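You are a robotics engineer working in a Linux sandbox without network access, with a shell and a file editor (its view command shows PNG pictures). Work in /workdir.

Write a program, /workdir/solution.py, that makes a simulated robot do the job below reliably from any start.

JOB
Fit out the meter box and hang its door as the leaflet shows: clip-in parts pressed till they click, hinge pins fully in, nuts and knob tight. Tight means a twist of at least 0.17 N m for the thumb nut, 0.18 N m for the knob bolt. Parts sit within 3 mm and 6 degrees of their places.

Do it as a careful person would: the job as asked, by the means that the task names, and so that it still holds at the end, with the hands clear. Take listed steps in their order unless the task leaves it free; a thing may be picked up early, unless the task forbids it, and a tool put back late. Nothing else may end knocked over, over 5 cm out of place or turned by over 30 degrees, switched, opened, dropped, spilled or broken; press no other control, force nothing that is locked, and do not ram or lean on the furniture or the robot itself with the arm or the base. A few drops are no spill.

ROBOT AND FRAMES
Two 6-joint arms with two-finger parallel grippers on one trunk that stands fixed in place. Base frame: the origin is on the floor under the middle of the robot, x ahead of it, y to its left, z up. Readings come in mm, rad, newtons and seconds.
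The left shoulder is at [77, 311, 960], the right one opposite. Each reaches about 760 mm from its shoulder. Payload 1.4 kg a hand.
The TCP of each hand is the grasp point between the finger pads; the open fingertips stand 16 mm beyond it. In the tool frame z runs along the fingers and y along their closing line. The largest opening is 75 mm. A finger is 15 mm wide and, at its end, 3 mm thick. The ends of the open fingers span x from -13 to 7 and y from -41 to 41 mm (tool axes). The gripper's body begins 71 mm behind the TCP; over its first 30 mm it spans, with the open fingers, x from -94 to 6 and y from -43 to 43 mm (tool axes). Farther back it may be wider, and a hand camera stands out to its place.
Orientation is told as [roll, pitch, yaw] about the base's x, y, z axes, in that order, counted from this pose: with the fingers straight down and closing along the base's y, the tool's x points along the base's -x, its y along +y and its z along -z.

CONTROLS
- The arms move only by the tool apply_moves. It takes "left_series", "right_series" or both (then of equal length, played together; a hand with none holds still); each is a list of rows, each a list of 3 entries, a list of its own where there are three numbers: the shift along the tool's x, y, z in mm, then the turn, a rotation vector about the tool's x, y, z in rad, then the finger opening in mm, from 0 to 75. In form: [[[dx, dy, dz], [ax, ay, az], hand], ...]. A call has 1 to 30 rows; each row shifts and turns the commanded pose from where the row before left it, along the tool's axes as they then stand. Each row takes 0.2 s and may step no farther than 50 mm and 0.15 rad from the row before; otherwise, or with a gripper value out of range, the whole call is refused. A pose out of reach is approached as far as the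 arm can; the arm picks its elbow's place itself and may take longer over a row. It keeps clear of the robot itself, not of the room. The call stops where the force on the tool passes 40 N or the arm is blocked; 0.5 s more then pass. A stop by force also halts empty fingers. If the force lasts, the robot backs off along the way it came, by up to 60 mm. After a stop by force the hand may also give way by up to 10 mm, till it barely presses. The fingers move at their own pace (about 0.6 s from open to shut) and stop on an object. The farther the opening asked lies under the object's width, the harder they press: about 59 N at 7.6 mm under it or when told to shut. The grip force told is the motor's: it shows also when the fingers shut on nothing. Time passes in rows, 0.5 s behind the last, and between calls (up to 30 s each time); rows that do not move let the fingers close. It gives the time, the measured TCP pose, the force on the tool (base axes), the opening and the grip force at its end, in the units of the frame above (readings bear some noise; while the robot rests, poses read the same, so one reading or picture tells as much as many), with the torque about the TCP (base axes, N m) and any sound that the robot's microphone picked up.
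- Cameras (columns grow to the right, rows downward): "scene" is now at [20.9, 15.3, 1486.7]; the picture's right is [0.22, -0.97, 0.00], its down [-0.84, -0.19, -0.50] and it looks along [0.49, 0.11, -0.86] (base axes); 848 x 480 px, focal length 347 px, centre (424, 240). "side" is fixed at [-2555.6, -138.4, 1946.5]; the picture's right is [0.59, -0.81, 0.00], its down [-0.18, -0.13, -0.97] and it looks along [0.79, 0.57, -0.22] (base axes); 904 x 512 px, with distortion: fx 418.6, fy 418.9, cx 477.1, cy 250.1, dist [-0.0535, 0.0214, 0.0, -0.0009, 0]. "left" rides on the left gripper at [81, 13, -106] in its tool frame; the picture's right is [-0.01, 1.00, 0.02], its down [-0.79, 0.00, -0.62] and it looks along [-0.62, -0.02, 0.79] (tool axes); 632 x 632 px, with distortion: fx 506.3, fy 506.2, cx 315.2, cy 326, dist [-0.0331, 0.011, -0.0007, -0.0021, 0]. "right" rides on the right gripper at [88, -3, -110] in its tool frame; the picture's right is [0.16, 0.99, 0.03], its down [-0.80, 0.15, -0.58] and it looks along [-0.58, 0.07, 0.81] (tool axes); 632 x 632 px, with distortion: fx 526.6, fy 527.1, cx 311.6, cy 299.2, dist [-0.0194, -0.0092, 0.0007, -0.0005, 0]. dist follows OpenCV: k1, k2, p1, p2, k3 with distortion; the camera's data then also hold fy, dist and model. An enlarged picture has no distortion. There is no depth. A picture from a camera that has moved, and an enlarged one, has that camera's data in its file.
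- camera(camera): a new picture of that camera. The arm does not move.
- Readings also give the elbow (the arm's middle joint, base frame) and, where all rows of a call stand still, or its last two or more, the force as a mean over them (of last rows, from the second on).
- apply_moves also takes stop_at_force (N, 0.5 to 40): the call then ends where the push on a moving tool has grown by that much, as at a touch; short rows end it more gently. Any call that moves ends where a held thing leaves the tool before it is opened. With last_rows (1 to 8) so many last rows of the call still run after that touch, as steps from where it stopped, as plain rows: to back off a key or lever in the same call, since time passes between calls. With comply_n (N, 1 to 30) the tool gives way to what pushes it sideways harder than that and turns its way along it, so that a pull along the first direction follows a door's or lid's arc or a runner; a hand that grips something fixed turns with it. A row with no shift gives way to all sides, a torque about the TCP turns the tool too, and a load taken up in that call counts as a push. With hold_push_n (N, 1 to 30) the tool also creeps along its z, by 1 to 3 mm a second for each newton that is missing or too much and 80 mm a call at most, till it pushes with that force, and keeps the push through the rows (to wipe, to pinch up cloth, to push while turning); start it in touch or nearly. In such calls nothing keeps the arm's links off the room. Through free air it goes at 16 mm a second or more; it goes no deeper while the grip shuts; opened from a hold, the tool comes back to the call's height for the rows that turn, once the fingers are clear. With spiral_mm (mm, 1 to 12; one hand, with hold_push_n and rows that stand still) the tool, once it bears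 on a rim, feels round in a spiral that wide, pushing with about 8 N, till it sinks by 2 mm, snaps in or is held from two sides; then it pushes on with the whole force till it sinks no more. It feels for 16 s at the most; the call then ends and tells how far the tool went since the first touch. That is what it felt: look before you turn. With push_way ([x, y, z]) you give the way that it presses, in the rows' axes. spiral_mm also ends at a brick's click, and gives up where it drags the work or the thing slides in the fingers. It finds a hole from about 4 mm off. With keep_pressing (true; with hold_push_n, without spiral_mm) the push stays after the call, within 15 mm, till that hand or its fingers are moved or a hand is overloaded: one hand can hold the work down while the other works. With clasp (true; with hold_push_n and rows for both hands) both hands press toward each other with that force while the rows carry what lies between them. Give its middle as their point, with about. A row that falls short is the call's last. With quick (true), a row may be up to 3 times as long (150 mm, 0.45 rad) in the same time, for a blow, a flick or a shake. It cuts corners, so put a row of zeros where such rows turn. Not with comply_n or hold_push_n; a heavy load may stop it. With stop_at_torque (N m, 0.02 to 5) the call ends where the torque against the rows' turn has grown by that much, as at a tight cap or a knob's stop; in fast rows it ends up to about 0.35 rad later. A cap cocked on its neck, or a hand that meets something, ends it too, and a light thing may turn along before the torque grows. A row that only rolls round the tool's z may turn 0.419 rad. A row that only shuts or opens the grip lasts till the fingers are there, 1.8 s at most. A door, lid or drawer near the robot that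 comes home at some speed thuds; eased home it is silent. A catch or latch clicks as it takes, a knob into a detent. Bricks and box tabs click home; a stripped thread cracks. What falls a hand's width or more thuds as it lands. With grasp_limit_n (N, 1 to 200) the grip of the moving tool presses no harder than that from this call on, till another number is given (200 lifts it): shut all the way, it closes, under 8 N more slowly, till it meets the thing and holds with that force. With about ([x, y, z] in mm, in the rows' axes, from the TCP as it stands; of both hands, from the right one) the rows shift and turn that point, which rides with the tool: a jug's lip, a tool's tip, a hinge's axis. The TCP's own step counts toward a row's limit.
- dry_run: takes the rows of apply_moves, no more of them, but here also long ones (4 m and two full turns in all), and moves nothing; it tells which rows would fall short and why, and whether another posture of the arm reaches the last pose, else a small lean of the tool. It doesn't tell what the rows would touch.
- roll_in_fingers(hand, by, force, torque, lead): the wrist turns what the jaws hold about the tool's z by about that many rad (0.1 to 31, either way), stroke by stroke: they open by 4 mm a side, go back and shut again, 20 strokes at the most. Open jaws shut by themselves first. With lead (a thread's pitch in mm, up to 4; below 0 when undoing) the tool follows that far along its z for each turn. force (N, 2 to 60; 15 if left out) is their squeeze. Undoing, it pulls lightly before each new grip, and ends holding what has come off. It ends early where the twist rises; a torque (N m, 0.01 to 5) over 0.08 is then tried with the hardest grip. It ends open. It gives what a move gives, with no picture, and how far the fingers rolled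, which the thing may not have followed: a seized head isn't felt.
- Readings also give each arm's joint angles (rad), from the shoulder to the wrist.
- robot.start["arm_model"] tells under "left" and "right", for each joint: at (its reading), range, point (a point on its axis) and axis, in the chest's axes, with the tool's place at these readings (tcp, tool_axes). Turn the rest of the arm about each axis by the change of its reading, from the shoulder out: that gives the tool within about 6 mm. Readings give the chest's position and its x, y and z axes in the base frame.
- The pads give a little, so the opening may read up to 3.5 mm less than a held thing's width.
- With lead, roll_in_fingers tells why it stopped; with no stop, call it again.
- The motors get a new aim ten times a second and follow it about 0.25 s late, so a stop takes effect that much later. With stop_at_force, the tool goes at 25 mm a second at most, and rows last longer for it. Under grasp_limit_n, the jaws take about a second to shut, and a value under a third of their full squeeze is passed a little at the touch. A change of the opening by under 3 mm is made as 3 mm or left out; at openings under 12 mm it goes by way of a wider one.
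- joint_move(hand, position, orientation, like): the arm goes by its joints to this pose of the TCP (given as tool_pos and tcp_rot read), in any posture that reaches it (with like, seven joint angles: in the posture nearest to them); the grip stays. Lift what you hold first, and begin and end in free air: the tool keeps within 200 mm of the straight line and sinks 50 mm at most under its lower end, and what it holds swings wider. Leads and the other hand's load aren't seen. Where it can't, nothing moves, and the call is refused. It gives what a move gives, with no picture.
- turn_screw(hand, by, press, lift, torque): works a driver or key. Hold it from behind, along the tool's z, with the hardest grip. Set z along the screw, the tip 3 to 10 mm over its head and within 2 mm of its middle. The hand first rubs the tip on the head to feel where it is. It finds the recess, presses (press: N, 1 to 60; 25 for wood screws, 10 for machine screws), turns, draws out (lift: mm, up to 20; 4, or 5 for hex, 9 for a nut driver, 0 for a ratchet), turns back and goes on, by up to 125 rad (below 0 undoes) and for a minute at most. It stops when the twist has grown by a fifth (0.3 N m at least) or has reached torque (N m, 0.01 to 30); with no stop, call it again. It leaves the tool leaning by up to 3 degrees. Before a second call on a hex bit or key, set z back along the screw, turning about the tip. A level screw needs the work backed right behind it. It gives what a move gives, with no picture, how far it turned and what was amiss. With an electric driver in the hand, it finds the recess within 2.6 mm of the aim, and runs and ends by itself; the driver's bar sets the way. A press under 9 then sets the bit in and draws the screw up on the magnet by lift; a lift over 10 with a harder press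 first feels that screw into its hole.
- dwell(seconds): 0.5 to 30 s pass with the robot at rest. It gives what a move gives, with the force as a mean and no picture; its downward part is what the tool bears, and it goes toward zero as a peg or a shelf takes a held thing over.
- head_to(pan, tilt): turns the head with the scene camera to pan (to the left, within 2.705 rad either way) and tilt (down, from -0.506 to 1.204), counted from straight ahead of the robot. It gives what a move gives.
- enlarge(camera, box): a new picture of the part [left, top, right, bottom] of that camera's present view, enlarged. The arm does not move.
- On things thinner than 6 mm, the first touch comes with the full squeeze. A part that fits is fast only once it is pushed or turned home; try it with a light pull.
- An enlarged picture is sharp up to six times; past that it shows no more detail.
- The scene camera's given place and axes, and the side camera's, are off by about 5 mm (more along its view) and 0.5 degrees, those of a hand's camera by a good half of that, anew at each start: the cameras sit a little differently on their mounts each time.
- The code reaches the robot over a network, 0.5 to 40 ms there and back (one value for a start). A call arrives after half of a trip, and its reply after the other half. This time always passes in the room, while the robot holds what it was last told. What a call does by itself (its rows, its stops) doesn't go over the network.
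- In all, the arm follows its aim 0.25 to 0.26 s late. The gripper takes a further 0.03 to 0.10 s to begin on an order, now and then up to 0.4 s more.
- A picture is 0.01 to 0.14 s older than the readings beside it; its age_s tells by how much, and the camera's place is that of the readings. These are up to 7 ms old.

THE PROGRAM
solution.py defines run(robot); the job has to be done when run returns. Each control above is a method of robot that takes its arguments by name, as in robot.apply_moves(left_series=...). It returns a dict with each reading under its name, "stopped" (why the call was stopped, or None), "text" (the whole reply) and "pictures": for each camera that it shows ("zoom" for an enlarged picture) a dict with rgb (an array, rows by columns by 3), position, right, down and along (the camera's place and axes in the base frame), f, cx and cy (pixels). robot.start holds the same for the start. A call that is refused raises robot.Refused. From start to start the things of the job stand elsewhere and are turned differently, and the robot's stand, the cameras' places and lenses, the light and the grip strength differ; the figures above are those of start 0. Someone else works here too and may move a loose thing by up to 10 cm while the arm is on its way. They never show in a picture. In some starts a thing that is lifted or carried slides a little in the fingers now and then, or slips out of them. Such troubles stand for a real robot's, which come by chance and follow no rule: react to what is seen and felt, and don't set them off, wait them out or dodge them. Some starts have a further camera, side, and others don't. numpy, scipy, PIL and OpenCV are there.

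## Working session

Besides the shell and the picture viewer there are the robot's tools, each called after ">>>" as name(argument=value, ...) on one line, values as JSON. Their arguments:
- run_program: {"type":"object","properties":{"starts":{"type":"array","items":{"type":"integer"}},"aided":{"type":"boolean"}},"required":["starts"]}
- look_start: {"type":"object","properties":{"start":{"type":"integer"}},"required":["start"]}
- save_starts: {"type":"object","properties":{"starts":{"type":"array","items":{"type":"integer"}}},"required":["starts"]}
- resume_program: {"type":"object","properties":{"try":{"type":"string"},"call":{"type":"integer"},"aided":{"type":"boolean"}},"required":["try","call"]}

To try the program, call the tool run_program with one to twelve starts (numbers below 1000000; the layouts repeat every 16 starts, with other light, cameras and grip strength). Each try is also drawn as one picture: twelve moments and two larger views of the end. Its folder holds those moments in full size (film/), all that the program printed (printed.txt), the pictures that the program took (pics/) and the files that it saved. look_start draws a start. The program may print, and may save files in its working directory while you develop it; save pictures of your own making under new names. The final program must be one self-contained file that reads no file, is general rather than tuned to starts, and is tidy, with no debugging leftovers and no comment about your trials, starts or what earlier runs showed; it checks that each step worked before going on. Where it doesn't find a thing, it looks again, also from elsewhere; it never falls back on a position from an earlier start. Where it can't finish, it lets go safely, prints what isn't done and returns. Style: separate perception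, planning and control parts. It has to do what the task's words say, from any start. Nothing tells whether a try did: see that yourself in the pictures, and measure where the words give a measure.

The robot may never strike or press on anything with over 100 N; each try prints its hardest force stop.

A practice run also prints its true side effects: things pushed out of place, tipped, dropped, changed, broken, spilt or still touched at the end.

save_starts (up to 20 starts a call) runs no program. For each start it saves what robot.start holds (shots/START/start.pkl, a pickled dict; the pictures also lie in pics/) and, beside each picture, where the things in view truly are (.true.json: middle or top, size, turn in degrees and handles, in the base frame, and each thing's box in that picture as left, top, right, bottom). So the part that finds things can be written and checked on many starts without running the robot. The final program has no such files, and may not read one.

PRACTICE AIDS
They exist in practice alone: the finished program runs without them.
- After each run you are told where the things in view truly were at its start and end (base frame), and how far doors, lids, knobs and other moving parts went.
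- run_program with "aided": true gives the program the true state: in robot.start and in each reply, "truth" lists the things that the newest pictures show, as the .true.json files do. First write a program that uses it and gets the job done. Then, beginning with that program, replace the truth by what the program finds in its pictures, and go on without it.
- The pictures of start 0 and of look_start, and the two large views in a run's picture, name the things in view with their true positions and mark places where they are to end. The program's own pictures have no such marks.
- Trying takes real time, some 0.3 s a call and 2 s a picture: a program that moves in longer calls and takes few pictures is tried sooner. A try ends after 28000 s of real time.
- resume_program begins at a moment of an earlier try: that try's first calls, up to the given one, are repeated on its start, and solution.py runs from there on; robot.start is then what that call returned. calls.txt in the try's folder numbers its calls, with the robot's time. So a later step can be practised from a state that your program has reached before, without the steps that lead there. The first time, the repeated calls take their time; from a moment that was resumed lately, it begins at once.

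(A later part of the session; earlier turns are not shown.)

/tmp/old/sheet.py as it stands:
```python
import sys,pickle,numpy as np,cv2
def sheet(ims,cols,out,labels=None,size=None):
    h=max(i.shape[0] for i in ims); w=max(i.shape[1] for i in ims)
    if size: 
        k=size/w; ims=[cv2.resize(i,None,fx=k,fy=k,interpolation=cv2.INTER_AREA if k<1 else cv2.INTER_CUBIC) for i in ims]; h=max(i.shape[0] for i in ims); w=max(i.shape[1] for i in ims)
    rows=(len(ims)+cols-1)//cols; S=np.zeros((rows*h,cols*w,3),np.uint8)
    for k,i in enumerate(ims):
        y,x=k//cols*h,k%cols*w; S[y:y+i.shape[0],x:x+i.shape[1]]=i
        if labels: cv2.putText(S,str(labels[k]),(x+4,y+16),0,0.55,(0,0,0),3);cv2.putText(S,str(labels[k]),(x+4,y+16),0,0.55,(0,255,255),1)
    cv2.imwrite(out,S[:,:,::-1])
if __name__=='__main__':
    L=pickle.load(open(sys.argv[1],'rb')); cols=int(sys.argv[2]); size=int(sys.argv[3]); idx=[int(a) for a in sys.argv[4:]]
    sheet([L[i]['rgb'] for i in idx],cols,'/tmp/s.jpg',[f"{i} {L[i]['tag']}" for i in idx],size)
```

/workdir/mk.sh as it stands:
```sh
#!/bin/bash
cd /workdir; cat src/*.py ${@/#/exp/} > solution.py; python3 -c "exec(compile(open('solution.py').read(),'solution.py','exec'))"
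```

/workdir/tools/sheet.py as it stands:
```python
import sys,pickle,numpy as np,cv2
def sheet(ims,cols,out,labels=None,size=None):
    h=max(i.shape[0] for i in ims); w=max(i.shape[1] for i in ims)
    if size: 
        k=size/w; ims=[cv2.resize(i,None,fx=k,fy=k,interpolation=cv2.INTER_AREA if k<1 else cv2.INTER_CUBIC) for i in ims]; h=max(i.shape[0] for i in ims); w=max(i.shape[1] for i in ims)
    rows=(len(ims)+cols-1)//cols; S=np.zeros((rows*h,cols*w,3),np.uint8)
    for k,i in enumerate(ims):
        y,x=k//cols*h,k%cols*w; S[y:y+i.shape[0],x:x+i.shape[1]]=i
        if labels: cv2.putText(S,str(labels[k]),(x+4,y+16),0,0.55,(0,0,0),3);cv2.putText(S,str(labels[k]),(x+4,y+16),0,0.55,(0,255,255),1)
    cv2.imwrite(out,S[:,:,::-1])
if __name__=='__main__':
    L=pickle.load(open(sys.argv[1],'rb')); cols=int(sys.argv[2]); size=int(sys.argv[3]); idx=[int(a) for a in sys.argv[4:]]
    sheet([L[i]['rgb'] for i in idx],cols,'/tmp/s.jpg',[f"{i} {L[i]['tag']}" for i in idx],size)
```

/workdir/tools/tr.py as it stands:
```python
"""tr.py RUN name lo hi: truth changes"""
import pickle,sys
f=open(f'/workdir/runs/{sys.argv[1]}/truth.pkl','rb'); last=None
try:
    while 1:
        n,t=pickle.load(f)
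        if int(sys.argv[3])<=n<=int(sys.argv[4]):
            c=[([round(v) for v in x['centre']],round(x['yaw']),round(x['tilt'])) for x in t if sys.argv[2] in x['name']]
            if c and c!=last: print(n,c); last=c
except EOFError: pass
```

```bash
cd /workdir && rm -rf bak/44 && cp -r src bak/44 && ./mk.sh dev3.py && cat exp/dev3.py | head -90; df -h /workdir | tail -1
```

```text
import pickle, time, os, traceback
np.set_printoptions(precision=2,suppress=True,linewidth=200)
class Spy:
    def __init__(s,r): s.r=r; s.start=r.start; s.Refused=r.Refused; s.n=0; s.truth=[]; s.last=r.start; s.t0=time.time()
    def __getattr__(s,name):
        f=getattr(s.r,name)
        def g(**kw):
            s.n+=1; o=f(**kw)
            if o.get('truth'): s.truth=o['truth']; pickle.dump((s.n,s.truth),open('truth.pkl','ab'))
            if name in('camera','joint_move') and 'heard' in o['text']: log('NOTE',name,re.findall('heard.*',o['text']))
            if 'left_tool_pos' in o:
                s.last=o
                if name=='apply_moves' and note().strip(): log('NOTE',note())
            return o
        return g
SPY=[None]
def stamp(): return f'[{SPY[0].n} {SPY[0].last["clock"]:.0f}s]'
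def log(*a): print(stamp(),*a,file=open('log.txt','a'))
def say(*a): print(stamp(),*a,flush=True); log(*a)
def note(): return ' | '.join(l for l in SPY[0].last['text'].split('\n') if not l.startswith(('clock','left','right','chest','head','stops so far')))
def tr(name): return [(t['centre'],t['yaw'],t['tilt']) for t in SPY[0].truth if t['name']==name]
def drawn(v,bs,name,others=(),zoom=1):
    im=cv2.resize(v.rgb,None,fx=zoom,fy=zoom,interpolation=cv2.INTER_CUBIC)
    if bs:
        e=EdgeSet(v,bs,others,np.zeros(3),3000)
        for u in (e.pixels+.5)*zoom-.5: cv2.circle(im,tuple((u*16).astype(int)),6,(255,0,255),-1,cv2.LINE_AA,4)
    os.makedirs('dbg',exist_ok=True); cv2.imwrite(f'dbg/{SPY[0].n:04d}_{name.replace(" ","_")}.jpg',im[:,:,::-1],[1,85])
_align=align
LAST=[None]
def align(*a,**k):
    LAST[0]=_align(*a,**k); return LAST[0]
def fs(): f=LAST[0]; return f'{f.score:.2f} n{f.samples} {f.twist[:3].round(1)} {(f.twist[3:]/DEG).round(1)}'
def hook(cls,name,after=None,before=None):
    f=getattr(cls,name)
    def g(s,*a,**k):
        if before: before(s,*a,**k)
        r=f(s,*a,**k)
        if after: after(s,r,*a,**k)
        return r
    setattr(cls,name,g)
def off(arm,place,world):
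    d=arm.held.pose@inverse(place); R=world.box.pose[:3,:3]; t=pose_twist(d,place[:3,3]); return f'{(t[:3]@R).round(1)} {(t[3:]@R/DEG).round(1)}'
def lean(T): return f'{math.acos(np.clip(-T[2,2],-1,1))/DEG:.0f}'
hook(World,'sight',lambda s,r,arm,view,*a,**k: log('   sight',fs()))
hook(World,'sight_part',lambda s,r,arm,view,part,*a,**k:(log('   part',part.kind.name,fs()),drawn(view,[part.body],'part_'+part.kind.name)))
hook(World,'sight_depth',lambda s,r,view,part,*a,**k:(log('   depth',part.kind.name,r,fs()),drawn(view,[part.body],'depth_'+part.kind.name,s.bodies(part))))
def _load(s,r,arm,view,*a,**k):
    log('   load',fs(),'w',arm.width); v=copy.copy(view); v.blockers=v.blockers[:1]; drawn(v,[arm.held]+s.jig[:1]+[p.body for p in s.parts if p.fitted and p.body],'load_'+arm.part.kind.name)
hook(World,'sight_load',_load)
Part.elusive=False; Part.balks=0; Part.blanks=[]
hook(World,'sight_attitude',lambda s,r,arm,view,part:r or (say('ATTITUDE',part.kind.name,part.body.pose[:3,2].round(1),[t[2] for t in tr(part.kind.name) if norm(t[0]-part.body.middle)<25]),drawn(view,[part.body],'att_'+part.kind.name)))
hook(Handler,'nudge',lambda s,r,part:say('NUDGED',part.kind.name,part.body.middle.round(),tr(part.kind.name)),lambda s,part:say('NUDGE',part.body.middle.round(),tr(part.kind.name)))
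SV=[None]
hook(World,'scene_view',lambda s,r,*a:SV.__setitem__(0,r))
hook(Fitter,'play',lambda s,r,*a:log('  play',round(r,1)))
hook(World,'track_jig',lambda s,r,*a,**k:log('   jig',fs(),s.calibration['box']))
FD=[None]
hook(World,'finder',lambda s,r,*a:FD.__setitem__(0,r))
hook(World,'survey',lambda s,r,*a:(log('survey missing',[p.kind.name for p in s.parts if not p.body]),drawn(FD[0].view.reduced(2),[p.body for p in s.parts if p.body and not p.fitted],'survey')))
hook(Finder,'recheck',lambda s,r,kind,body,*a:r.score<kind.least_score+.25 and log('   recheck',kind.name,body.middle.round(),round(r.score,2),fs()))
hook(Finder,'find',lambda s,r,kind,*a:log('   find',kind.name,[(round(float(g.score),2),g.body.middle.round()) for g in r]))
hook(Arm,'home_in',lambda s,r,goal,*a,**k:log('   home',(s.tool-goal)[:3,3].round(1)))
ARC=[0]
hook(Arm,'arc',lambda s,r,t,a,ang,*x:ARC.__setitem__(0,ang))
hook(Arm,'follow',lambda s,r,p:(ARC[0]<0 and log(f'   twist {s.twist:.2f} by {ARC[0]/DEG:.0f}',s.width,lean(s.tool),(s.posture.lead/DEG).round(1)),ARC.__setitem__(0,0)))
hook(Fitter,'misfit',lambda s,r,*a:log('  misfit',round(r[0],1),r[1][:2].round(1)))
hook(Arm,'glide',lambda s,r,goal,*a,**k: a and norm(a[0])>5 and log('   push',round(norm(a[0])),(s.tool-goal)[:3,3].round(1),SPY[0].last[s.hand+'_wrist_force']))
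hook(Handler,'pick',lambda s,r,part,grasp,*a:say('NO ROOM',part.kind.name) if not r else log('pick',part.kind.name,grasp.hand,f'{grasp.width:.1f} reads {r.width} lean',lean(r.tool),'grip',SPY[0].last[r.hand+'_grip_force'],'tip',apply(inverse(r.load.pose),(0,0,FINGERTIP)).round(1),'plan',apply(grasp.tool,(0,0,FINGERTIP)).round(1)))
hook(Handler,'check',lambda s,r,arm,place,*a:log('  off',off(arm,place,s.world),'lean',lean(arm.tool)))
def _ti(s,t): say('TROUBLE',str(t)[:100]); log(str(t)[100:],''.join([f'{x.name}:{x.lineno} ' for x in traceback.extract_stack()[-12:-1] if x.name!='g']))
Trouble.__init__=_ti
hook(Fitter,'carry_out',lambda s,r,st:checkpoint(s,st.kind.name))
hook(Fitter,'draw_near',lambda s,r:checkpoint(s,'pulled'),lambda s:checkpoint(s,'bearings'))
hook(Fitter,'clear_up',lambda s,r:(checkpoint(s,'end'),say('home off',s.world.home.local(s.world.box.pose[:3,3])[:2].round(),round((yaw_of(s.world.box.pose)-yaw_of(s.world.home.pose))/DEG,1),f'{time.time()-SPY[0].t0:.0f}s real {time.process_time():.0f}s cpu')))
def _loud(f):
    def g(*a):
        try: return f(*a)
        except Trouble: raise
        except Exception as e: say('CRASH',repr(e)[:100]); log(traceback.format_exc()); raise
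    return g
_persist=Fitter.persist
Fitter.persist=lambda s,f,*a:_persist(s,_loud(f),*a)
Fitter.recover=_loud(Fitter.recover); Fitter.get_bearings=_loud(Fitter.get_bearings)
hook(Fitter,'recover',None,lambda s:checkpoint(s,'',True))
_run=run
def run(robot): SPY[0]=Spy(robot); _run(SPY[0])
class Pk(pickle.Pickler):
    def persistent_id(s,o):
/dev/vda        252G   45G   37G  55% /
```

>>> run_program(starts=[74,50,54,75,57,78,68,56], aided=true)

```text
start 74: the program ran to its end; ended at 2501 s after 1388 calls; force stops 0; side effects: none; picture: runs/053_start74/film.png
truly, at the start (base frame, mm): fuse board middle [753.0, -193.0, 758.0], turned 84.0 degrees; case door middle [671.0, 381.0, 769.0], turned 95.0 degrees; hinge pin middle [485.0, 422.0, 770.0], turned 92.0 degrees; hinge pin middle [529.0, 426.0, 770.0], turned 92.0 degrees; cable grommet middle [458.0, 225.0, 744.0], turned -25.0 degrees; cable grommet middle [532.0, -148.0, 757.0], turned -82.0 degrees; earth grommet middle [425.0, 312.0, 744.0], turned -2.0 degrees; thumb nut middle [509.0, -3.0, 757.0], turned -25.0 degrees; thumb nut middle [458.0, 163.0, 746.0], turned 93.0 degrees; fuse carrier middle [510.0, -352.0, 752.0], turned -161.0 degrees; fuse carrier middle [528.0, -194.0, 756.0], turned 13.0 degrees; fuse carrier middle [562.0, -223.0, 764.0], turned 105.0 degrees; neutral link middle [583.0, -283.0, 758.0], turned -83.0 degrees; main switch middle [648.0, -306.0, 768.0], turned -23.0 degrees; electric meter middle [620.0, -151.0, 765.0], turned -159.0 degrees; terminal cover middle [626.0, -275.0, 757.0], turned -102.0 degrees
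truly, at the end (base frame, mm): case door middle [666.0, 85.0, 825.0], turned -85.0 degrees; hinge pin middle [773.0, -20.0, 818.0], turned -34.0 degrees; hinge pin middle [754.0, 205.0, 818.0], turned 16.0 degrees; electric meter middle [685.0, 114.0, 788.0], turned -85.0 degrees; sight window middle [701.0, 115.0, 821.0], turned -85.0 degrees; knob bolt middle [584.0, 78.0, 821.0], turned 165.0 degrees
[937 1719s] TROUBLE stopped in row 6 (right hand): the held thing left the tool; the commanded pose is now the measured 
All parts are fitted.
[1388 2501s] home off [-3. -6.] 0.2 3101s real 144s cpu

start 50: the program ran to its end; ended at 2360 s after 1326 calls; force stops 0; side effects: none; picture: runs/053_start50/film.png
truly, at the start (base frame, mm): fuse board middle [636.0, -176.0, 764.0], turned -89.0 degrees; case door middle [568.0, 402.0, 775.0], turned 91.0 degrees; hinge pin middle [383.0, 464.0, 776.0], turned 90.0 degrees; hinge pin middle [429.0, 466.0, 776.0], turned 90.0 degrees; cable grommet middle [352.0, 235.0, 750.0], turned -92.0 degrees; cable grommet middle [344.0, 182.0, 752.0], turned -85.0 degrees; earth grommet middle [354.0, 59.0, 748.0], turned -165.0 degrees; thumb nut middle [362.0, -36.0, 748.0], turned 102.0 degrees; thumb nut middle [391.0, -80.0, 762.0], turned -62.0 degrees; fuse carrier middle [526.0, -334.0, 761.0], turned 3.0 degrees; fuse carrier middle [420.0, -281.0, 761.0], turned -63.0 degrees; fuse carrier middle [474.0, -251.0, 769.0], turned 132.0 degrees; neutral link middle [430.0, -218.0, 764.0], turned 0.0 degrees; main switch middle [484.0, -302.0, 763.0], turned 38.0 degrees; electric meter middle [513.0, -98.0, 771.0], turned 176.0 degrees; terminal cover middle [542.0, -277.0, 762.0], turned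 178.0 degrees
truly, at the end (base frame, mm): case door middle [566.0, 113.0, 832.0], turned -87.0 degrees; hinge pin middle [673.0, 0.0, 825.0], turned -175.0 degrees; hinge pin middle [663.0, 234.0, 825.0], turned 6.0 degrees; electric meter middle [587.0, 141.0, 794.0], turned -87.0 degrees; sight window middle [603.0, 143.0, 829.0], turned -87.0 degrees; knob bolt middle [480.0, 109.0, 829.0], turned -78.0 degrees
[355 615s] TROUBLE a pose is out of reach
[782 1418s] TROUBLE stopped in row 6 (right hand): the held thing left the tool; the commanded pose is now the measured 
All parts are fitted.
[1326 2360s] home off [-9.  3.] -0.0 3060s real 155s cpu

start 54: the program ran to its end; ended at 3068 s after 1774 calls; force stops 0; side effects: none; picture: runs/053_start54/film.png
truly, at the start (base frame, mm): fuse board middle [781.0, -334.0, 770.0], turned 148.0 degrees; case door middle [680.0, 341.0, 781.0], turned 82.0 degrees; hinge pin middle [501.0, 402.0, 782.0], turned 93.0 degrees; hinge pin middle [546.0, 402.0, 782.0], turned 93.0 degrees; cable grommet middle [451.0, 69.0, 755.0], turned 175.0 degrees; cable grommet middle [541.0, 214.0, 769.0], turned 115.0 degrees; earth grommet middle [490.0, 220.0, 769.0], turned -126.0 degrees; thumb nut middle [464.0, -130.0, 757.0], turned -89.0 degrees; thumb nut middle [556.0, -411.0, 755.0], turned 66.0 degrees; fuse carrier middle [498.0, -391.0, 763.0], turned -90.0 degrees; fuse carrier middle [480.0, -317.0, 768.0], turned 172.0 degrees; fuse carrier middle [487.0, -240.0, 768.0], turned 71.0 degrees; neutral link middle [535.0, -356.0, 770.0], turned -80.0 degrees; main switch middle [624.0, -339.0, 770.0], turned 2.0 degrees; electric meter middle [516.0, -181.0, 777.0], turned -101.0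 degrees; terminal cover middle [549.0, -289.0, 769.0], turned 39.0 degrees
truly, at the end (base frame, mm): case door middle [654.0, 84.0, 837.0], turned -83.0 degrees; hinge pin middle [766.0, -17.0, 830.0], turned -154.0 degrees; hinge pin middle [738.0, 208.0, 830.0], turned 125.0 degrees; electric meter middle [672.0, 114.0, 800.0], turned -83.0 degrees; sight window middle [687.0, 115.0, 833.0], turned -83.0 degrees; knob bolt middle [572.0, 74.0, 833.0], turned 28.0 degrees
[119 260s] NO ROOM thumb nut
All parts are fitted.
[1774 3068s] home off [-38. -11.] 6.5 3889s real 147s cpu

start 75: the program ran to its end; ended at 3156 s after 2058 calls; force stops 1, the hardest at 81 N; side effects: none; picture: runs/053_start75/film.png
truly, at the start (base frame, mm): fuse board middle [682.0, -81.0, 769.0], turned 86.0 degrees; case door middle [576.0, 460.0, 780.0], turned 99.0 degrees; hinge pin middle [382.0, 512.0, 781.0], turned 99.0 degrees; hinge pin middle [427.0, 517.0, 781.0], turned 99.0 degrees; cable grommet middle [353.0, 386.0, 758.0], turned -83.0 degrees; cable grommet middle [384.0, 70.0, 754.0], turned -168.0 degrees; earth grommet middle [417.0, 191.0, 768.0], turned -127.0 degrees; thumb nut middle [425.0, 258.0, 768.0], turned -95.0 degrees; thumb nut middle [401.0, -32.0, 754.0], turned -51.0 degrees; fuse carrier middle [479.0, -76.0, 775.0], turned -7.0 degrees; fuse carrier middle [431.0, -128.0, 767.0], turned 118.0 degrees; neutral link middle [453.0, -201.0, 769.0], turned -95.0 degrees; main switch middle [570.0, -221.0, 769.0], turned -150.0 degrees; electric meter middle [552.0, -38.0, 776.0], turned 5.0 degrees; terminal cover middle [555.0, -140.0, 768.0], turned 139.0 degrees; sight window middle [437.0, 66.0, 766.0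], turned 113.0 degrees
truly, at the end (base frame, mm): fuse board middle [603.0, 140.0, 788.0], turned -82.0 degrees; case door middle [565.0, 426.0, 780.0], turned 101.0 degrees; hinge pin middle [369.0, 473.0, 781.0], turned -173.0 degrees; hinge pin middle [414.0, 480.0, 781.0], turned -173.0 degrees; cable grommet middle [528.0, 46.0, 776.0], turned 7.0 degrees; cable grommet middle [503.0, 210.0, 776.0], turned -42.0 degrees; thumb nut middle [556.0, 222.0, 790.0], turned 6.0 degrees; thumb nut middle [582.0, 50.0, 790.0], turned -76.0 degrees; fuse carrier middle [492.0, -180.0, 775.0], turned -88.0 degrees; fuse carrier middle [629.0, 141.0, 793.0], turned 98.0 degrees; fuse carrier middle [632.0, 115.0, 803.0], turned -81.0 degrees; neutral link middle [464.0, -238.0, 769.0], turned -92.0 degrees; main switch middle [584.0, -254.0, 769.0], turned -147.0 degrees; electric meter middle [557.0, -72.0, 776.0], turned 7.0 degrees; terminal cover middle [564.0, -173.0, 768.0], turned 141.0 degrees; sight window middle [438.0, 29.0, 766.0], turned 115.0 degrees
[341 583s] TROUBLE stopped in row 6 (right hand): the held thing left the tool; the commanded pose is now the measured 
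[863 1472s] TROUBLE the fuse carrier does not click
[897 1510s] TROUBLE the fingers shut to 36.5 mm on the 28.3 mm of the fuse carrier
[974 1600s] TROUBLE the fuse carrier does not click
[1006 1632s] TROUBLE the fingers shut to 0.0 mm on the 10.4 mm of the fuse carrier
[1033 1654s] TROUBLE the fingers shut to 0.0 mm on the 28.3 mm of the fuse carrier
[1062 1682s] TROUBLE the fingers shut to 0.0 mm on the 10.4 mm of the fuse carrier
[1100 1723s] TROUBLE the fingers don't get round the fuse carrier
[1132 1757s] TROUBLE the fingers shut to 0.0 mm on the 28.3 mm of the fuse carrier
[1347 2105s] TROUBLE the fuse carrier does not enter its seat
[1556 2461s] TROUBLE the fuse carrier does not enter its seat
[1726 2770s] TROUBLE the fuse carrier does not enter its seat
[1867 3053s] TROUBLE stopped in row 2 (left hand): the force on the tool passed its limit at 81 N (the readings are from 
[1867 3053s] TROUBLE stopped in row 2 (left hand): the force on the tool passed its limit at 81 N (the readings are from 
Stopped because stopped in row 2 (left hand): the force on the tool passed its limit at 81 N (the readings are from after the stop); the commanded pose is now the measured one. Not done: fuse carrier, fuse carrier, fuse carrier, neutral link, main switch, electric meter, terminal cover, case door, hinge pin, hinge pin, knob bolt, sight window.
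[1926 3117s] TROUBLE the box is not seen where it should be
[1938 3117s] TROUBLE the box is not seen where it should be
[1950 3117s] TROUBLE the box is not seen where it should be
[1962 3117s] TROUBLE the box is not seen where it should be
[1974 3117s] TROUBLE the box is not seen where it should be
[1986 3117s] TROUBLE the box is not seen where it should be
[1998 3117s] TROUBLE the box is not seen where it should be
[2010 3117s] TROUBLE the box is not seen where it should be
[2022 3117s] TROUBLE the box is not seen where it should be
[2034 3117s] TROUBLE the box is not seen where it should be
[2046 3117s] TROUBLE the box is not seen where it should be
[2058 3117s] TROUBLE the box is not seen where it should be
[2058 3117s] TROUBLE the box is not seen where it should be
The board is not back in its place: the box is not seen where it should be.

start 57: the program ran to its end; ended at 2570 s after 1525 calls; force stops 1, the hardest at 40 N; side effects: none; picture: runs/053_start57/film.png
truly, at the start (base frame, mm): fuse board middle [637.0, -137.0, 756.0], turned 82.0 degrees; case door middle [586.0, 420.0, 767.0], turned 90.0 degrees; hinge pin middle [400.0, 498.0, 768.0], turned 88.0 degrees; hinge pin middle [445.0, 498.0, 768.0], turned 88.0 degrees; cable grommet middle [394.0, 2.0, 755.0], turned 103.0 degrees; cable grommet middle [433.0, -20.0, 755.0], turned 78.0 degrees; earth grommet middle [356.0, 221.0, 741.0], turned -97.0 degrees; thumb nut middle [390.0, 227.0, 755.0], turned 100.0 degrees; thumb nut middle [339.0, -74.0, 741.0], turned -61.0 degrees; fuse carrier middle [417.0, 80.0, 754.0], turned -108.0 degrees; fuse carrier middle [404.0, -238.0, 754.0], turned -23.0 degrees; fuse carrier middle [386.0, -124.0, 754.0], turned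 72.0 degrees; neutral link middle [524.0, -256.0, 756.0], turned 169.0 degrees; main switch middle [477.0, -112.0, 756.0], turned -122.0 degrees; electric meter middle [376.0, 166.0, 763.0], turned -83.0 degrees; terminal cover middle [467.0, -192.0, 755.0], turned 96.0 degrees
truly, at the end (base frame, mm): case door middle [564.0, 142.0, 823.0], turned -89.0 degrees; hinge pin middle [665.0, 29.0, 816.0], turned -179.0 degrees; hinge pin middle [663.0, 258.0, 816.0], turned 11.0 degrees; electric meter middle [586.0, 170.0, 786.0], turned -89.0 degrees; sight window middle [601.0, 169.0, 819.0], turned 91.0 degrees; knob bolt middle [481.0, 141.0, 820.0], turned -117.0 degrees
[268 447s] TROUBLE stopped in row 1 (left hand): the force on the tool passed its limit at 40 N (the readings are from 
All parts are fitted.
[1525 2570s] home off [-1. -1.] -0.1 3325s real 139s cpu

start 78: the program ran to its end; ended at 2183 s after 1273 calls; force stops 0; side effects: none; picture: runs/053_start78/film.png
truly, at the start (base frame, mm): fuse board middle [707.0, -405.0, 758.0], turned -85.0 degrees; case door middle [703.0, 290.0, 769.0], turned -93.0 degrees; hinge pin middle [518.0, 354.0, 770.0], turned 85.0 degrees; hinge pin middle [565.0, 352.0, 770.0], turned 85.0 degrees; cable grommet middle [511.0, 132.0, 757.0], turned -96.0 degrees; cable grommet middle [520.0, -40.0, 757.0], turned -132.0 degrees; earth grommet middle [467.0, 150.0, 742.0], turned -42.0 degrees; thumb nut middle [452.0, -164.0, 742.0], turned 164.0 degrees; thumb nut middle [452.0, -73.0, 742.0], turned -145.0 degrees; fuse carrier middle [603.0, -453.0, 755.0], turned 21.0 degrees; fuse carrier middle [496.0, -394.0, 755.0], turned -70.0 degrees; fuse carrier middle [509.0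, -309.0, 755.0], turned 9.0 degrees; neutral link middle [463.0, -301.0, 758.0], turned 103.0 degrees; main switch middle [574.0, -422.0, 757.0], turned 93.0 degrees; electric meter middle [572.0, -208.0, 765.0], turned 82.0 degrees; terminal cover middle [603.0, -330.0, 756.0], turned 117.0 degrees
truly, at the end (base frame, mm): case door middle [672.0, -28.0, 829.0], turned -95.0 degrees; hinge pin middle [766.0, -158.0, 822.0], turned 178.0 degrees; hinge pin middle [788.0, 82.0, 822.0], turned 14.0 degrees; electric meter middle [698.0, -2.0, 789.0], turned -95.0 degrees; sight window middle [714.0, -3.0, 825.0], turned -95.0 degrees; knob bolt middle [585.0, -20.0, 825.0], turned -38.0 degrees
All parts are fitted.
[1273 2182s] home off [-5.  3.] -2.6 2933s real 130s cpu

start 68: the program ran to its end; ended at 2433 s after 1390 calls; force stops 0; side effects: none; picture: runs/053_start68/film.png
truly, at the start (base frame, mm): fuse board middle [739.0, -382.0, 770.0], turned 104.0 degrees; case door middle [664.0, 287.0, 781.0], turned 91.0 degrees; hinge pin middle [477.0, 349.0, 782.0], turned 92.0 degrees; hinge pin middle [524.0, 348.0, 782.0], turned 92.0 degrees; cable grommet middle [432.0, 11.0, 756.0], turned -21.0 degrees; cable grommet middle [423.0, 179.0, 758.0], turned -88.0 degrees; earth grommet middle [518.0, 141.0, 769.0], turned 36.0 degrees; thumb nut middle [502.0, -41.0, 769.0], turned -164.0 degrees; thumb nut middle [474.0, 33.0, 769.0], turned 72.0 degrees; fuse carrier middle [429.0, -430.0, 763.0], turned 179.0 degrees; fuse carrier middle [461.0, -369.0, 776.0], turned -90.0 degrees; fuse carrier middle [626.0, -404.0, 768.0], turned 65.0 degrees; neutral link middle [494.0, -308.0, 770.0], turned 90.0 degrees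; main switch middle [494.0, -431.0, 770.0], turned 144.0 degrees; electric meter middle [575.0, -267.0, 777.0], turned 16.0 degrees; terminal cover middle [598.0, -352.0, 769.0], turned -139.0 degrees
truly, at the end (base frame, mm): fuse board middle [663.0, -32.0, 790.0], turned -91.0 degrees; case door middle [643.0, -30.0, 840.0], turned -91.0 degrees; hinge pin middle [744.0, -152.0, 833.0], turned -12.0 degrees; hinge pin middle [749.0, 86.0, 833.0], turned 177.0 degrees; fuse carrier middle [686.0, -95.0, 804.0], turned -91.0 degrees; fuse carrier middle [687.0, -63.0, 804.0], turned -91.0 degrees; main switch middle [690.0, 54.0, 803.0], turned -91.0 degrees; electric meter middle [666.0, -4.0, 801.0], turned -91.0 degrees; sight window middle [683.0, -2.0, 836.0], turned 89.0 degrees; knob bolt middle [555.0, -29.0, 837.0], turned 163.0 degrees
All parts are fitted.
[1390 2433s] home off [2. 3.] -0.3 3278s real 139s cpu

start 56: the program ran to its end; ended at 2302 s after 1313 calls; force stops 0; side effects: none; picture: runs/053_start56/film.png
truly, at the start (base frame, mm): fuse board middle [664.0, -251.0, 757.0], turned -131.0 degrees; case door middle [623.0, 494.0, 768.0], turned 91.0 degrees; hinge pin middle [440.0, 507.0, 769.0], turned 91.0 degrees; hinge pin middle [487.0, 506.0, 769.0], turned 91.0 degrees; cable grommet middle [413.0, -26.0, 756.0], turned -76.0 degrees; cable grommet middle [409.0, 57.0, 756.0], turned -2.0 degrees; earth grommet middle [390.0, -112.0, 742.0], turned 72.0 degrees; thumb nut middle [468.0, -49.0, 755.0], turned -66.0 degrees; thumb nut middle [431.0, 104.0, 755.0], turned 123.0 degrees; fuse carrier middle [444.0, -311.0, 754.0], turned -129.0 degrees; fuse carrier middle [465.0, -116.0, 763.0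], turned -70.0 degrees; fuse carrier middle [432.0, -164.0, 763.0], turned 79.0 degrees; neutral link middle [405.0, -229.0, 757.0], turned -48.0 degrees; main switch middle [515.0, -260.0, 756.0], turned 110.0 degrees; electric meter middle [536.0, -113.0, 764.0], turned 20.0 degrees; terminal cover middle [532.0, -194.0, 755.0], turned -156.0 degrees
truly, at the end (base frame, mm): fuse board middle [617.0, 131.0, 777.0], turned -91.0 degrees; case door middle [596.0, 131.0, 827.0], turned -90.0 degrees; hinge pin middle [700.0, 10.0, 820.0], turned -169.0 degrees; hinge pin middle [702.0, 250.0, 820.0], turned 176.0 degrees; electric meter middle [620.0, 159.0, 788.0], turned -90.0 degrees; sight window middle [636.0, 160.0, 823.0], turned 89.0 degrees; knob bolt middle [509.0, 132.0, 824.0], turned 19.0 degrees
All parts are fitted.
[1313 2301s] home off [-3. -5.] 0.7 3028s real 120s cpu
```

```bash
cd /workdir; cat tools/l.sh; W=170 tools/l.sh 053_start75 770 900 'sight \|home'
```

```text
#!/bin/bash
awk -v a=$2 -v b=$3 '{n=substr($1,2)+0; if(n>=a&&n<=b) print}' /workdir/runs/$1/log.txt | grep -v "${4:-XXXX}" | sed 's/ [0-9]*s\]/]/; s/  */ /g; s/\[ /[/g' | cut -c1-${W:-130}
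[770] twist 0.00 by -45 19.2 8 [-0.2 1.6 -0.1 -0.2 0.2 0.9]
[771] twist 0.05 by -37 19.2 8 [-0.2 1.4 0.3 -0.5 0.4 0.8]
[778] twist 0.04 by -45 19.4 7 [-0.2 1.2 0.4 -0.6 0.1 0.7]
[779] twist 0.05 by -37 19.2 7 [-0.2 1.3 0.2 -0.6 0.3 0.8]
[785] twist 0.01 by -45 19.9 7 [-0.2 1.2 0.4 -0.6 0.3 0.6]
[786] twist 0.05 by -37 19.7 8 [-0.2 1.3 0.4 -0.5 0.4 0.8]
[795] twist 0.06 by -45 20.4 7 [-0.1 1.6 -0.2 -0.2 0.1 0.5]
[796] twist 0.05 by -37 20.4 7 [-0.2 1.4 0.2 -0.7 0.2 0.7]
[804] twist 0.07 by -45 20.4 8 [-0.2 1.2 0.2 -0.3 0.3 0.6]
[805] twist 0.00 by -37 20.4 8 [-0.2 1.5 -0.1 -0.1 0.3 0.4]
[815] twist 0.04 by -45 20.2 8 [-0.3 1.4 0.4 -0.6 0.4 0.5]
[816] twist 0.24 by -37 19.2 8 [-0.4 1.5 0.3 -0.3 0.5 2. ]
[822] twist 0.38 by -15 19.9 7 [0.3 1.6 -0.5 -0.3 -0.8 3.1]
[826] depth thumb nut True 0.71 n102 [0.1 -0.2 0.7] [0.1 -0. -6.9]
[826] CHECKPOINT thumb nut 1851s real 99s cpu
[830] part fuse carrier 0.61 n167 [-0.5 0.6 0.9] [-0.1 -1.8 0.6]
[830] part fuse carrier 0.52 n168 [0.4 0.4 0.1] [-1.2 -1.1 1.5]
[834] part fuse carrier 0.63 n146 [-0. -0.2 -0.1] [-0.7 -0.7 0.5]
[837] load 0.66 n103 [-0.1 -0.1 -0.9] [-4.2 -2.1 -0. ] w 9.4
[837] pick fuse carrier left 10.4 reads 9.4 lean 15 grip 51.1 tip [0.1 0.2 20.8] plan [0. -0.5 20.7]
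[839] load 0.53 n99 [0.5 0.1 0.6] [0.7 3.2 -0.5] w 9.4
[839] off [-3.9 3.9 13.1] [0.9 0.6 -0.1] lean 12
[841] load 0.53 n105 [-1.1 -0.2 1.7] [-1.4 6. 0.4] w 9.4
[841] off [-1.4 -0.9 11.2] [-0.6 -0.3 0.3] lean 10
[843] load 0.59 n92 [-0.2 0.1 0.3] [-0.3 1.1 0.1] w 9.4
[843] off [-0. -2.5 6. ] [-0.6 0.2 -0.3] lean 10
[843] misfit 6.2 [-0. 2.3]
[844] push 10 [-1.8 0.2 6. ] [2.9, -0.7, 12.5]
[845] push 16 [-1.4 1.1 7.6] [-0.3, -0.3, 19.2]
[846] push 22 [1.7 1.3 1.6] [0.4, 0.5, 26.2]
[847] push 6 [2.2 0.6 0.3] [-0.1, 0.2, 3.1]
[848] load 0.50 n92 [2. 0.2 0.4] [-0.9 12.1 0.1] w 9.6
[848] off [0.3 2.8 1.5] [0.8 -0.5 0.1] lean 12
[848] misfit 1.8 [-0.1 -2.6]
[856] push 12 [1. 0.9 6. ] [1.4, 0.2, 16.6]
[857] push 18 [1.2 1. 5.5] [1.3, -0.1, 22.7]
[858] push 24 [0. 1.3 4.9] [-0.9, 1.5, 26.3]
[859] push 28 [0.5 1.3 4.9] [1.2, 0.9, 28.1]
[860] push 32 [-0.4 2.1 1.1] [3.0, 0.1, 35.8]
[861] push 35 [-0. 2. 0.6] [2.0, 1.2, 33.3]
[862] push 6 [1.2 0.7 5.4] [3.7, -1.2, 11.6]
[863] TROUBLE the fuse carrier does not click
[863] _run_code:88 <module>:75 run:2903 run:2806 <lambda>:2899 persist:2577 carry_out:2619 fit:2649 clip_in:2716 
[863] SAVED 1928s real 102s cpu
[872] jig 0.55 n1200 [-0. -0.3 0. ] [0. 0. 0.] [488.68 149.02 770.96 -1.53 0.94]
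[884] recheck fuse carrier [540. 122. 803.] 0.44 0.43 n196 [1.5 -1.1 0. ] [-5.9 3.3 -0.1]
[884] find fuse carrier [(0.44, array([540., 122., 803.]))]
[884] find fuse carrier [(0.44, array([540., 122., 803.]))]
[884] survey missing []
[886] part fuse carrier 0.38 n210 [-0.4 -6. -0.1] [0.5 -0. 0. ]
[892] part fuse carrier 0.43 n204 [-3.9 -0. 0.1] [-1.9 -0.3 0.1]
[896] part fuse carrier 0.45 n210 [0.2 -0. 0.2] [-0.2 0.3 -0. ]
[897] TROUBLE the fingers shut to 36.5 mm on the 28.3 mm of the fuse carrier
[897] run:2806 <lambda>:2899 persist:2577 carry_out:2619 fit:2642 fetch:2632 bring:2449 pick:2298 
[897] SAVED 1967s real 109s cpu
```

```bash
cd /workdir && cat tools/dbg2.py | head -20; ls runs/053_start75/dbg | awk -F_ '$1>=835 && $1<=1010' | tr '\n' ' '; cd tools; python3 tr.py 053_start75 "fuse carrier" 826 900 | cut -c1-200; python3 dbg2.py 3 630 053_start75:839,841,843,848,886,896
```

```text
import sys,glob,cv2,os
from sheet import sheet
# dbg2.py COLS SIZE RUN:n,n,n ...
cols,size=int(sys.argv[1]),int(sys.argv[2]); F=[]
for a in sys.argv[3:]:
    run,ns=a.split(':')
    for n in ns.split(','): F+=sorted(glob.glob(f'/workdir/runs/{run}/dbg/{int(n):04d}*.jpg'))[:1]
ims=[cv2.imread(f)[:,:,::-1] for f in F]; ims=[cv2.resize(i,None,fx=size/i.shape[1],fy=size/i.shape[1],interpolation=cv2.INTER_AREA) for i in ims]
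sheet(ims,cols,'/tmp/s.jpg',[os.path.basename(f)[:-4] for f in F])
0837_load_fuse_carrier.jpg 0839_load_fuse_carrier.jpg 0841_load_fuse_carrier.jpg 0843_load_fuse_carrier.jpg 0848_load_fuse_carrier.jpg 0884_survey.jpg 0886_part_fuse_carrier.jpg 0892_part_fuse_carrier.jpg 0896_part_fuse_carrier.jpg 0919_survey.jpg 0922_part_fuse_carrier.jpg 0929_part_fuse_carrier.jpg 0932_part_fuse_carrier.jpg 0935_load_fuse_carrier.jpg 0937_load_fuse_carrier.jpg 0939_load_fuse_carrier.jpg 0941_load_fuse_carrier.jpg 0946_load_fuse_carrier.jpg 0948_load_fuse_carrier.jpg 0950_load_fuse_carrier.jpg 0955_load_fuse_carrier.jpg 0997_survey.jpg 0999_part_fuse_carrier.jpg 1003_part_fuse_carrier.jpg 1005_part_fuse_carrier.jpg 826 [([359, -157, 775], -94, 0), ([358, -88, 775], -11, 0), ([341, -21, 775], -155, 0)]
835 [([359, -157, 775], -94, 0), ([358, -88, 775], -11, 0), ([342, -21, 775], -155, 0)]
836 [([359, -157, 775], -94, 0), ([358, -88, 775], -11, 0), ([340, -18, 800], -155, 1)]
838 [([359, -157, 775], -94, 0), ([358, -88, 775], -11, 0), ([530, 126, 824], -87, 4)]
840 [([359, -157, 775], -94, 0), ([358, -88, 775], -11, 0), ([526, 124, 815], -87, 5)]
842 [([359, -157, 775], -94, 0), ([358, -88, 775], -11, 0), ([524, 123, 810], -88, 5)]
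844 [([359, -157, 775], -94, 0), ([358, -88, 775], -11, 0), ([524, 123, 810], -88, 4)]
845 [([359, -157, 775], -94, 0), ([358, -88, 775], -11, 0), ([524, 123, 810], -87, 5)]
846 [([359, -157, 775], -94, 0), ([358, -88, 775], -11, 0), ([526, 123, 807], -87, 15)]
857 [([359, -157, 775], -94, 0), ([358, -89, 775], -11, 0), ([526, 123, 807], -87, 15)]
894 [([359, -157, 775], -94, 0), ([358, -89, 775], -11, 0), ([525, 123, 807], -87, 16)]
895 [([359, -157, 775], -94, 0), ([358, -89, 775], -11, 0), ([524, 123, 807], -88, 16)]
897 [([359, -157, 775], -94, 0), ([358, -89, 775], -11, 0), ([524, 122, 807], -88, 16)]
```

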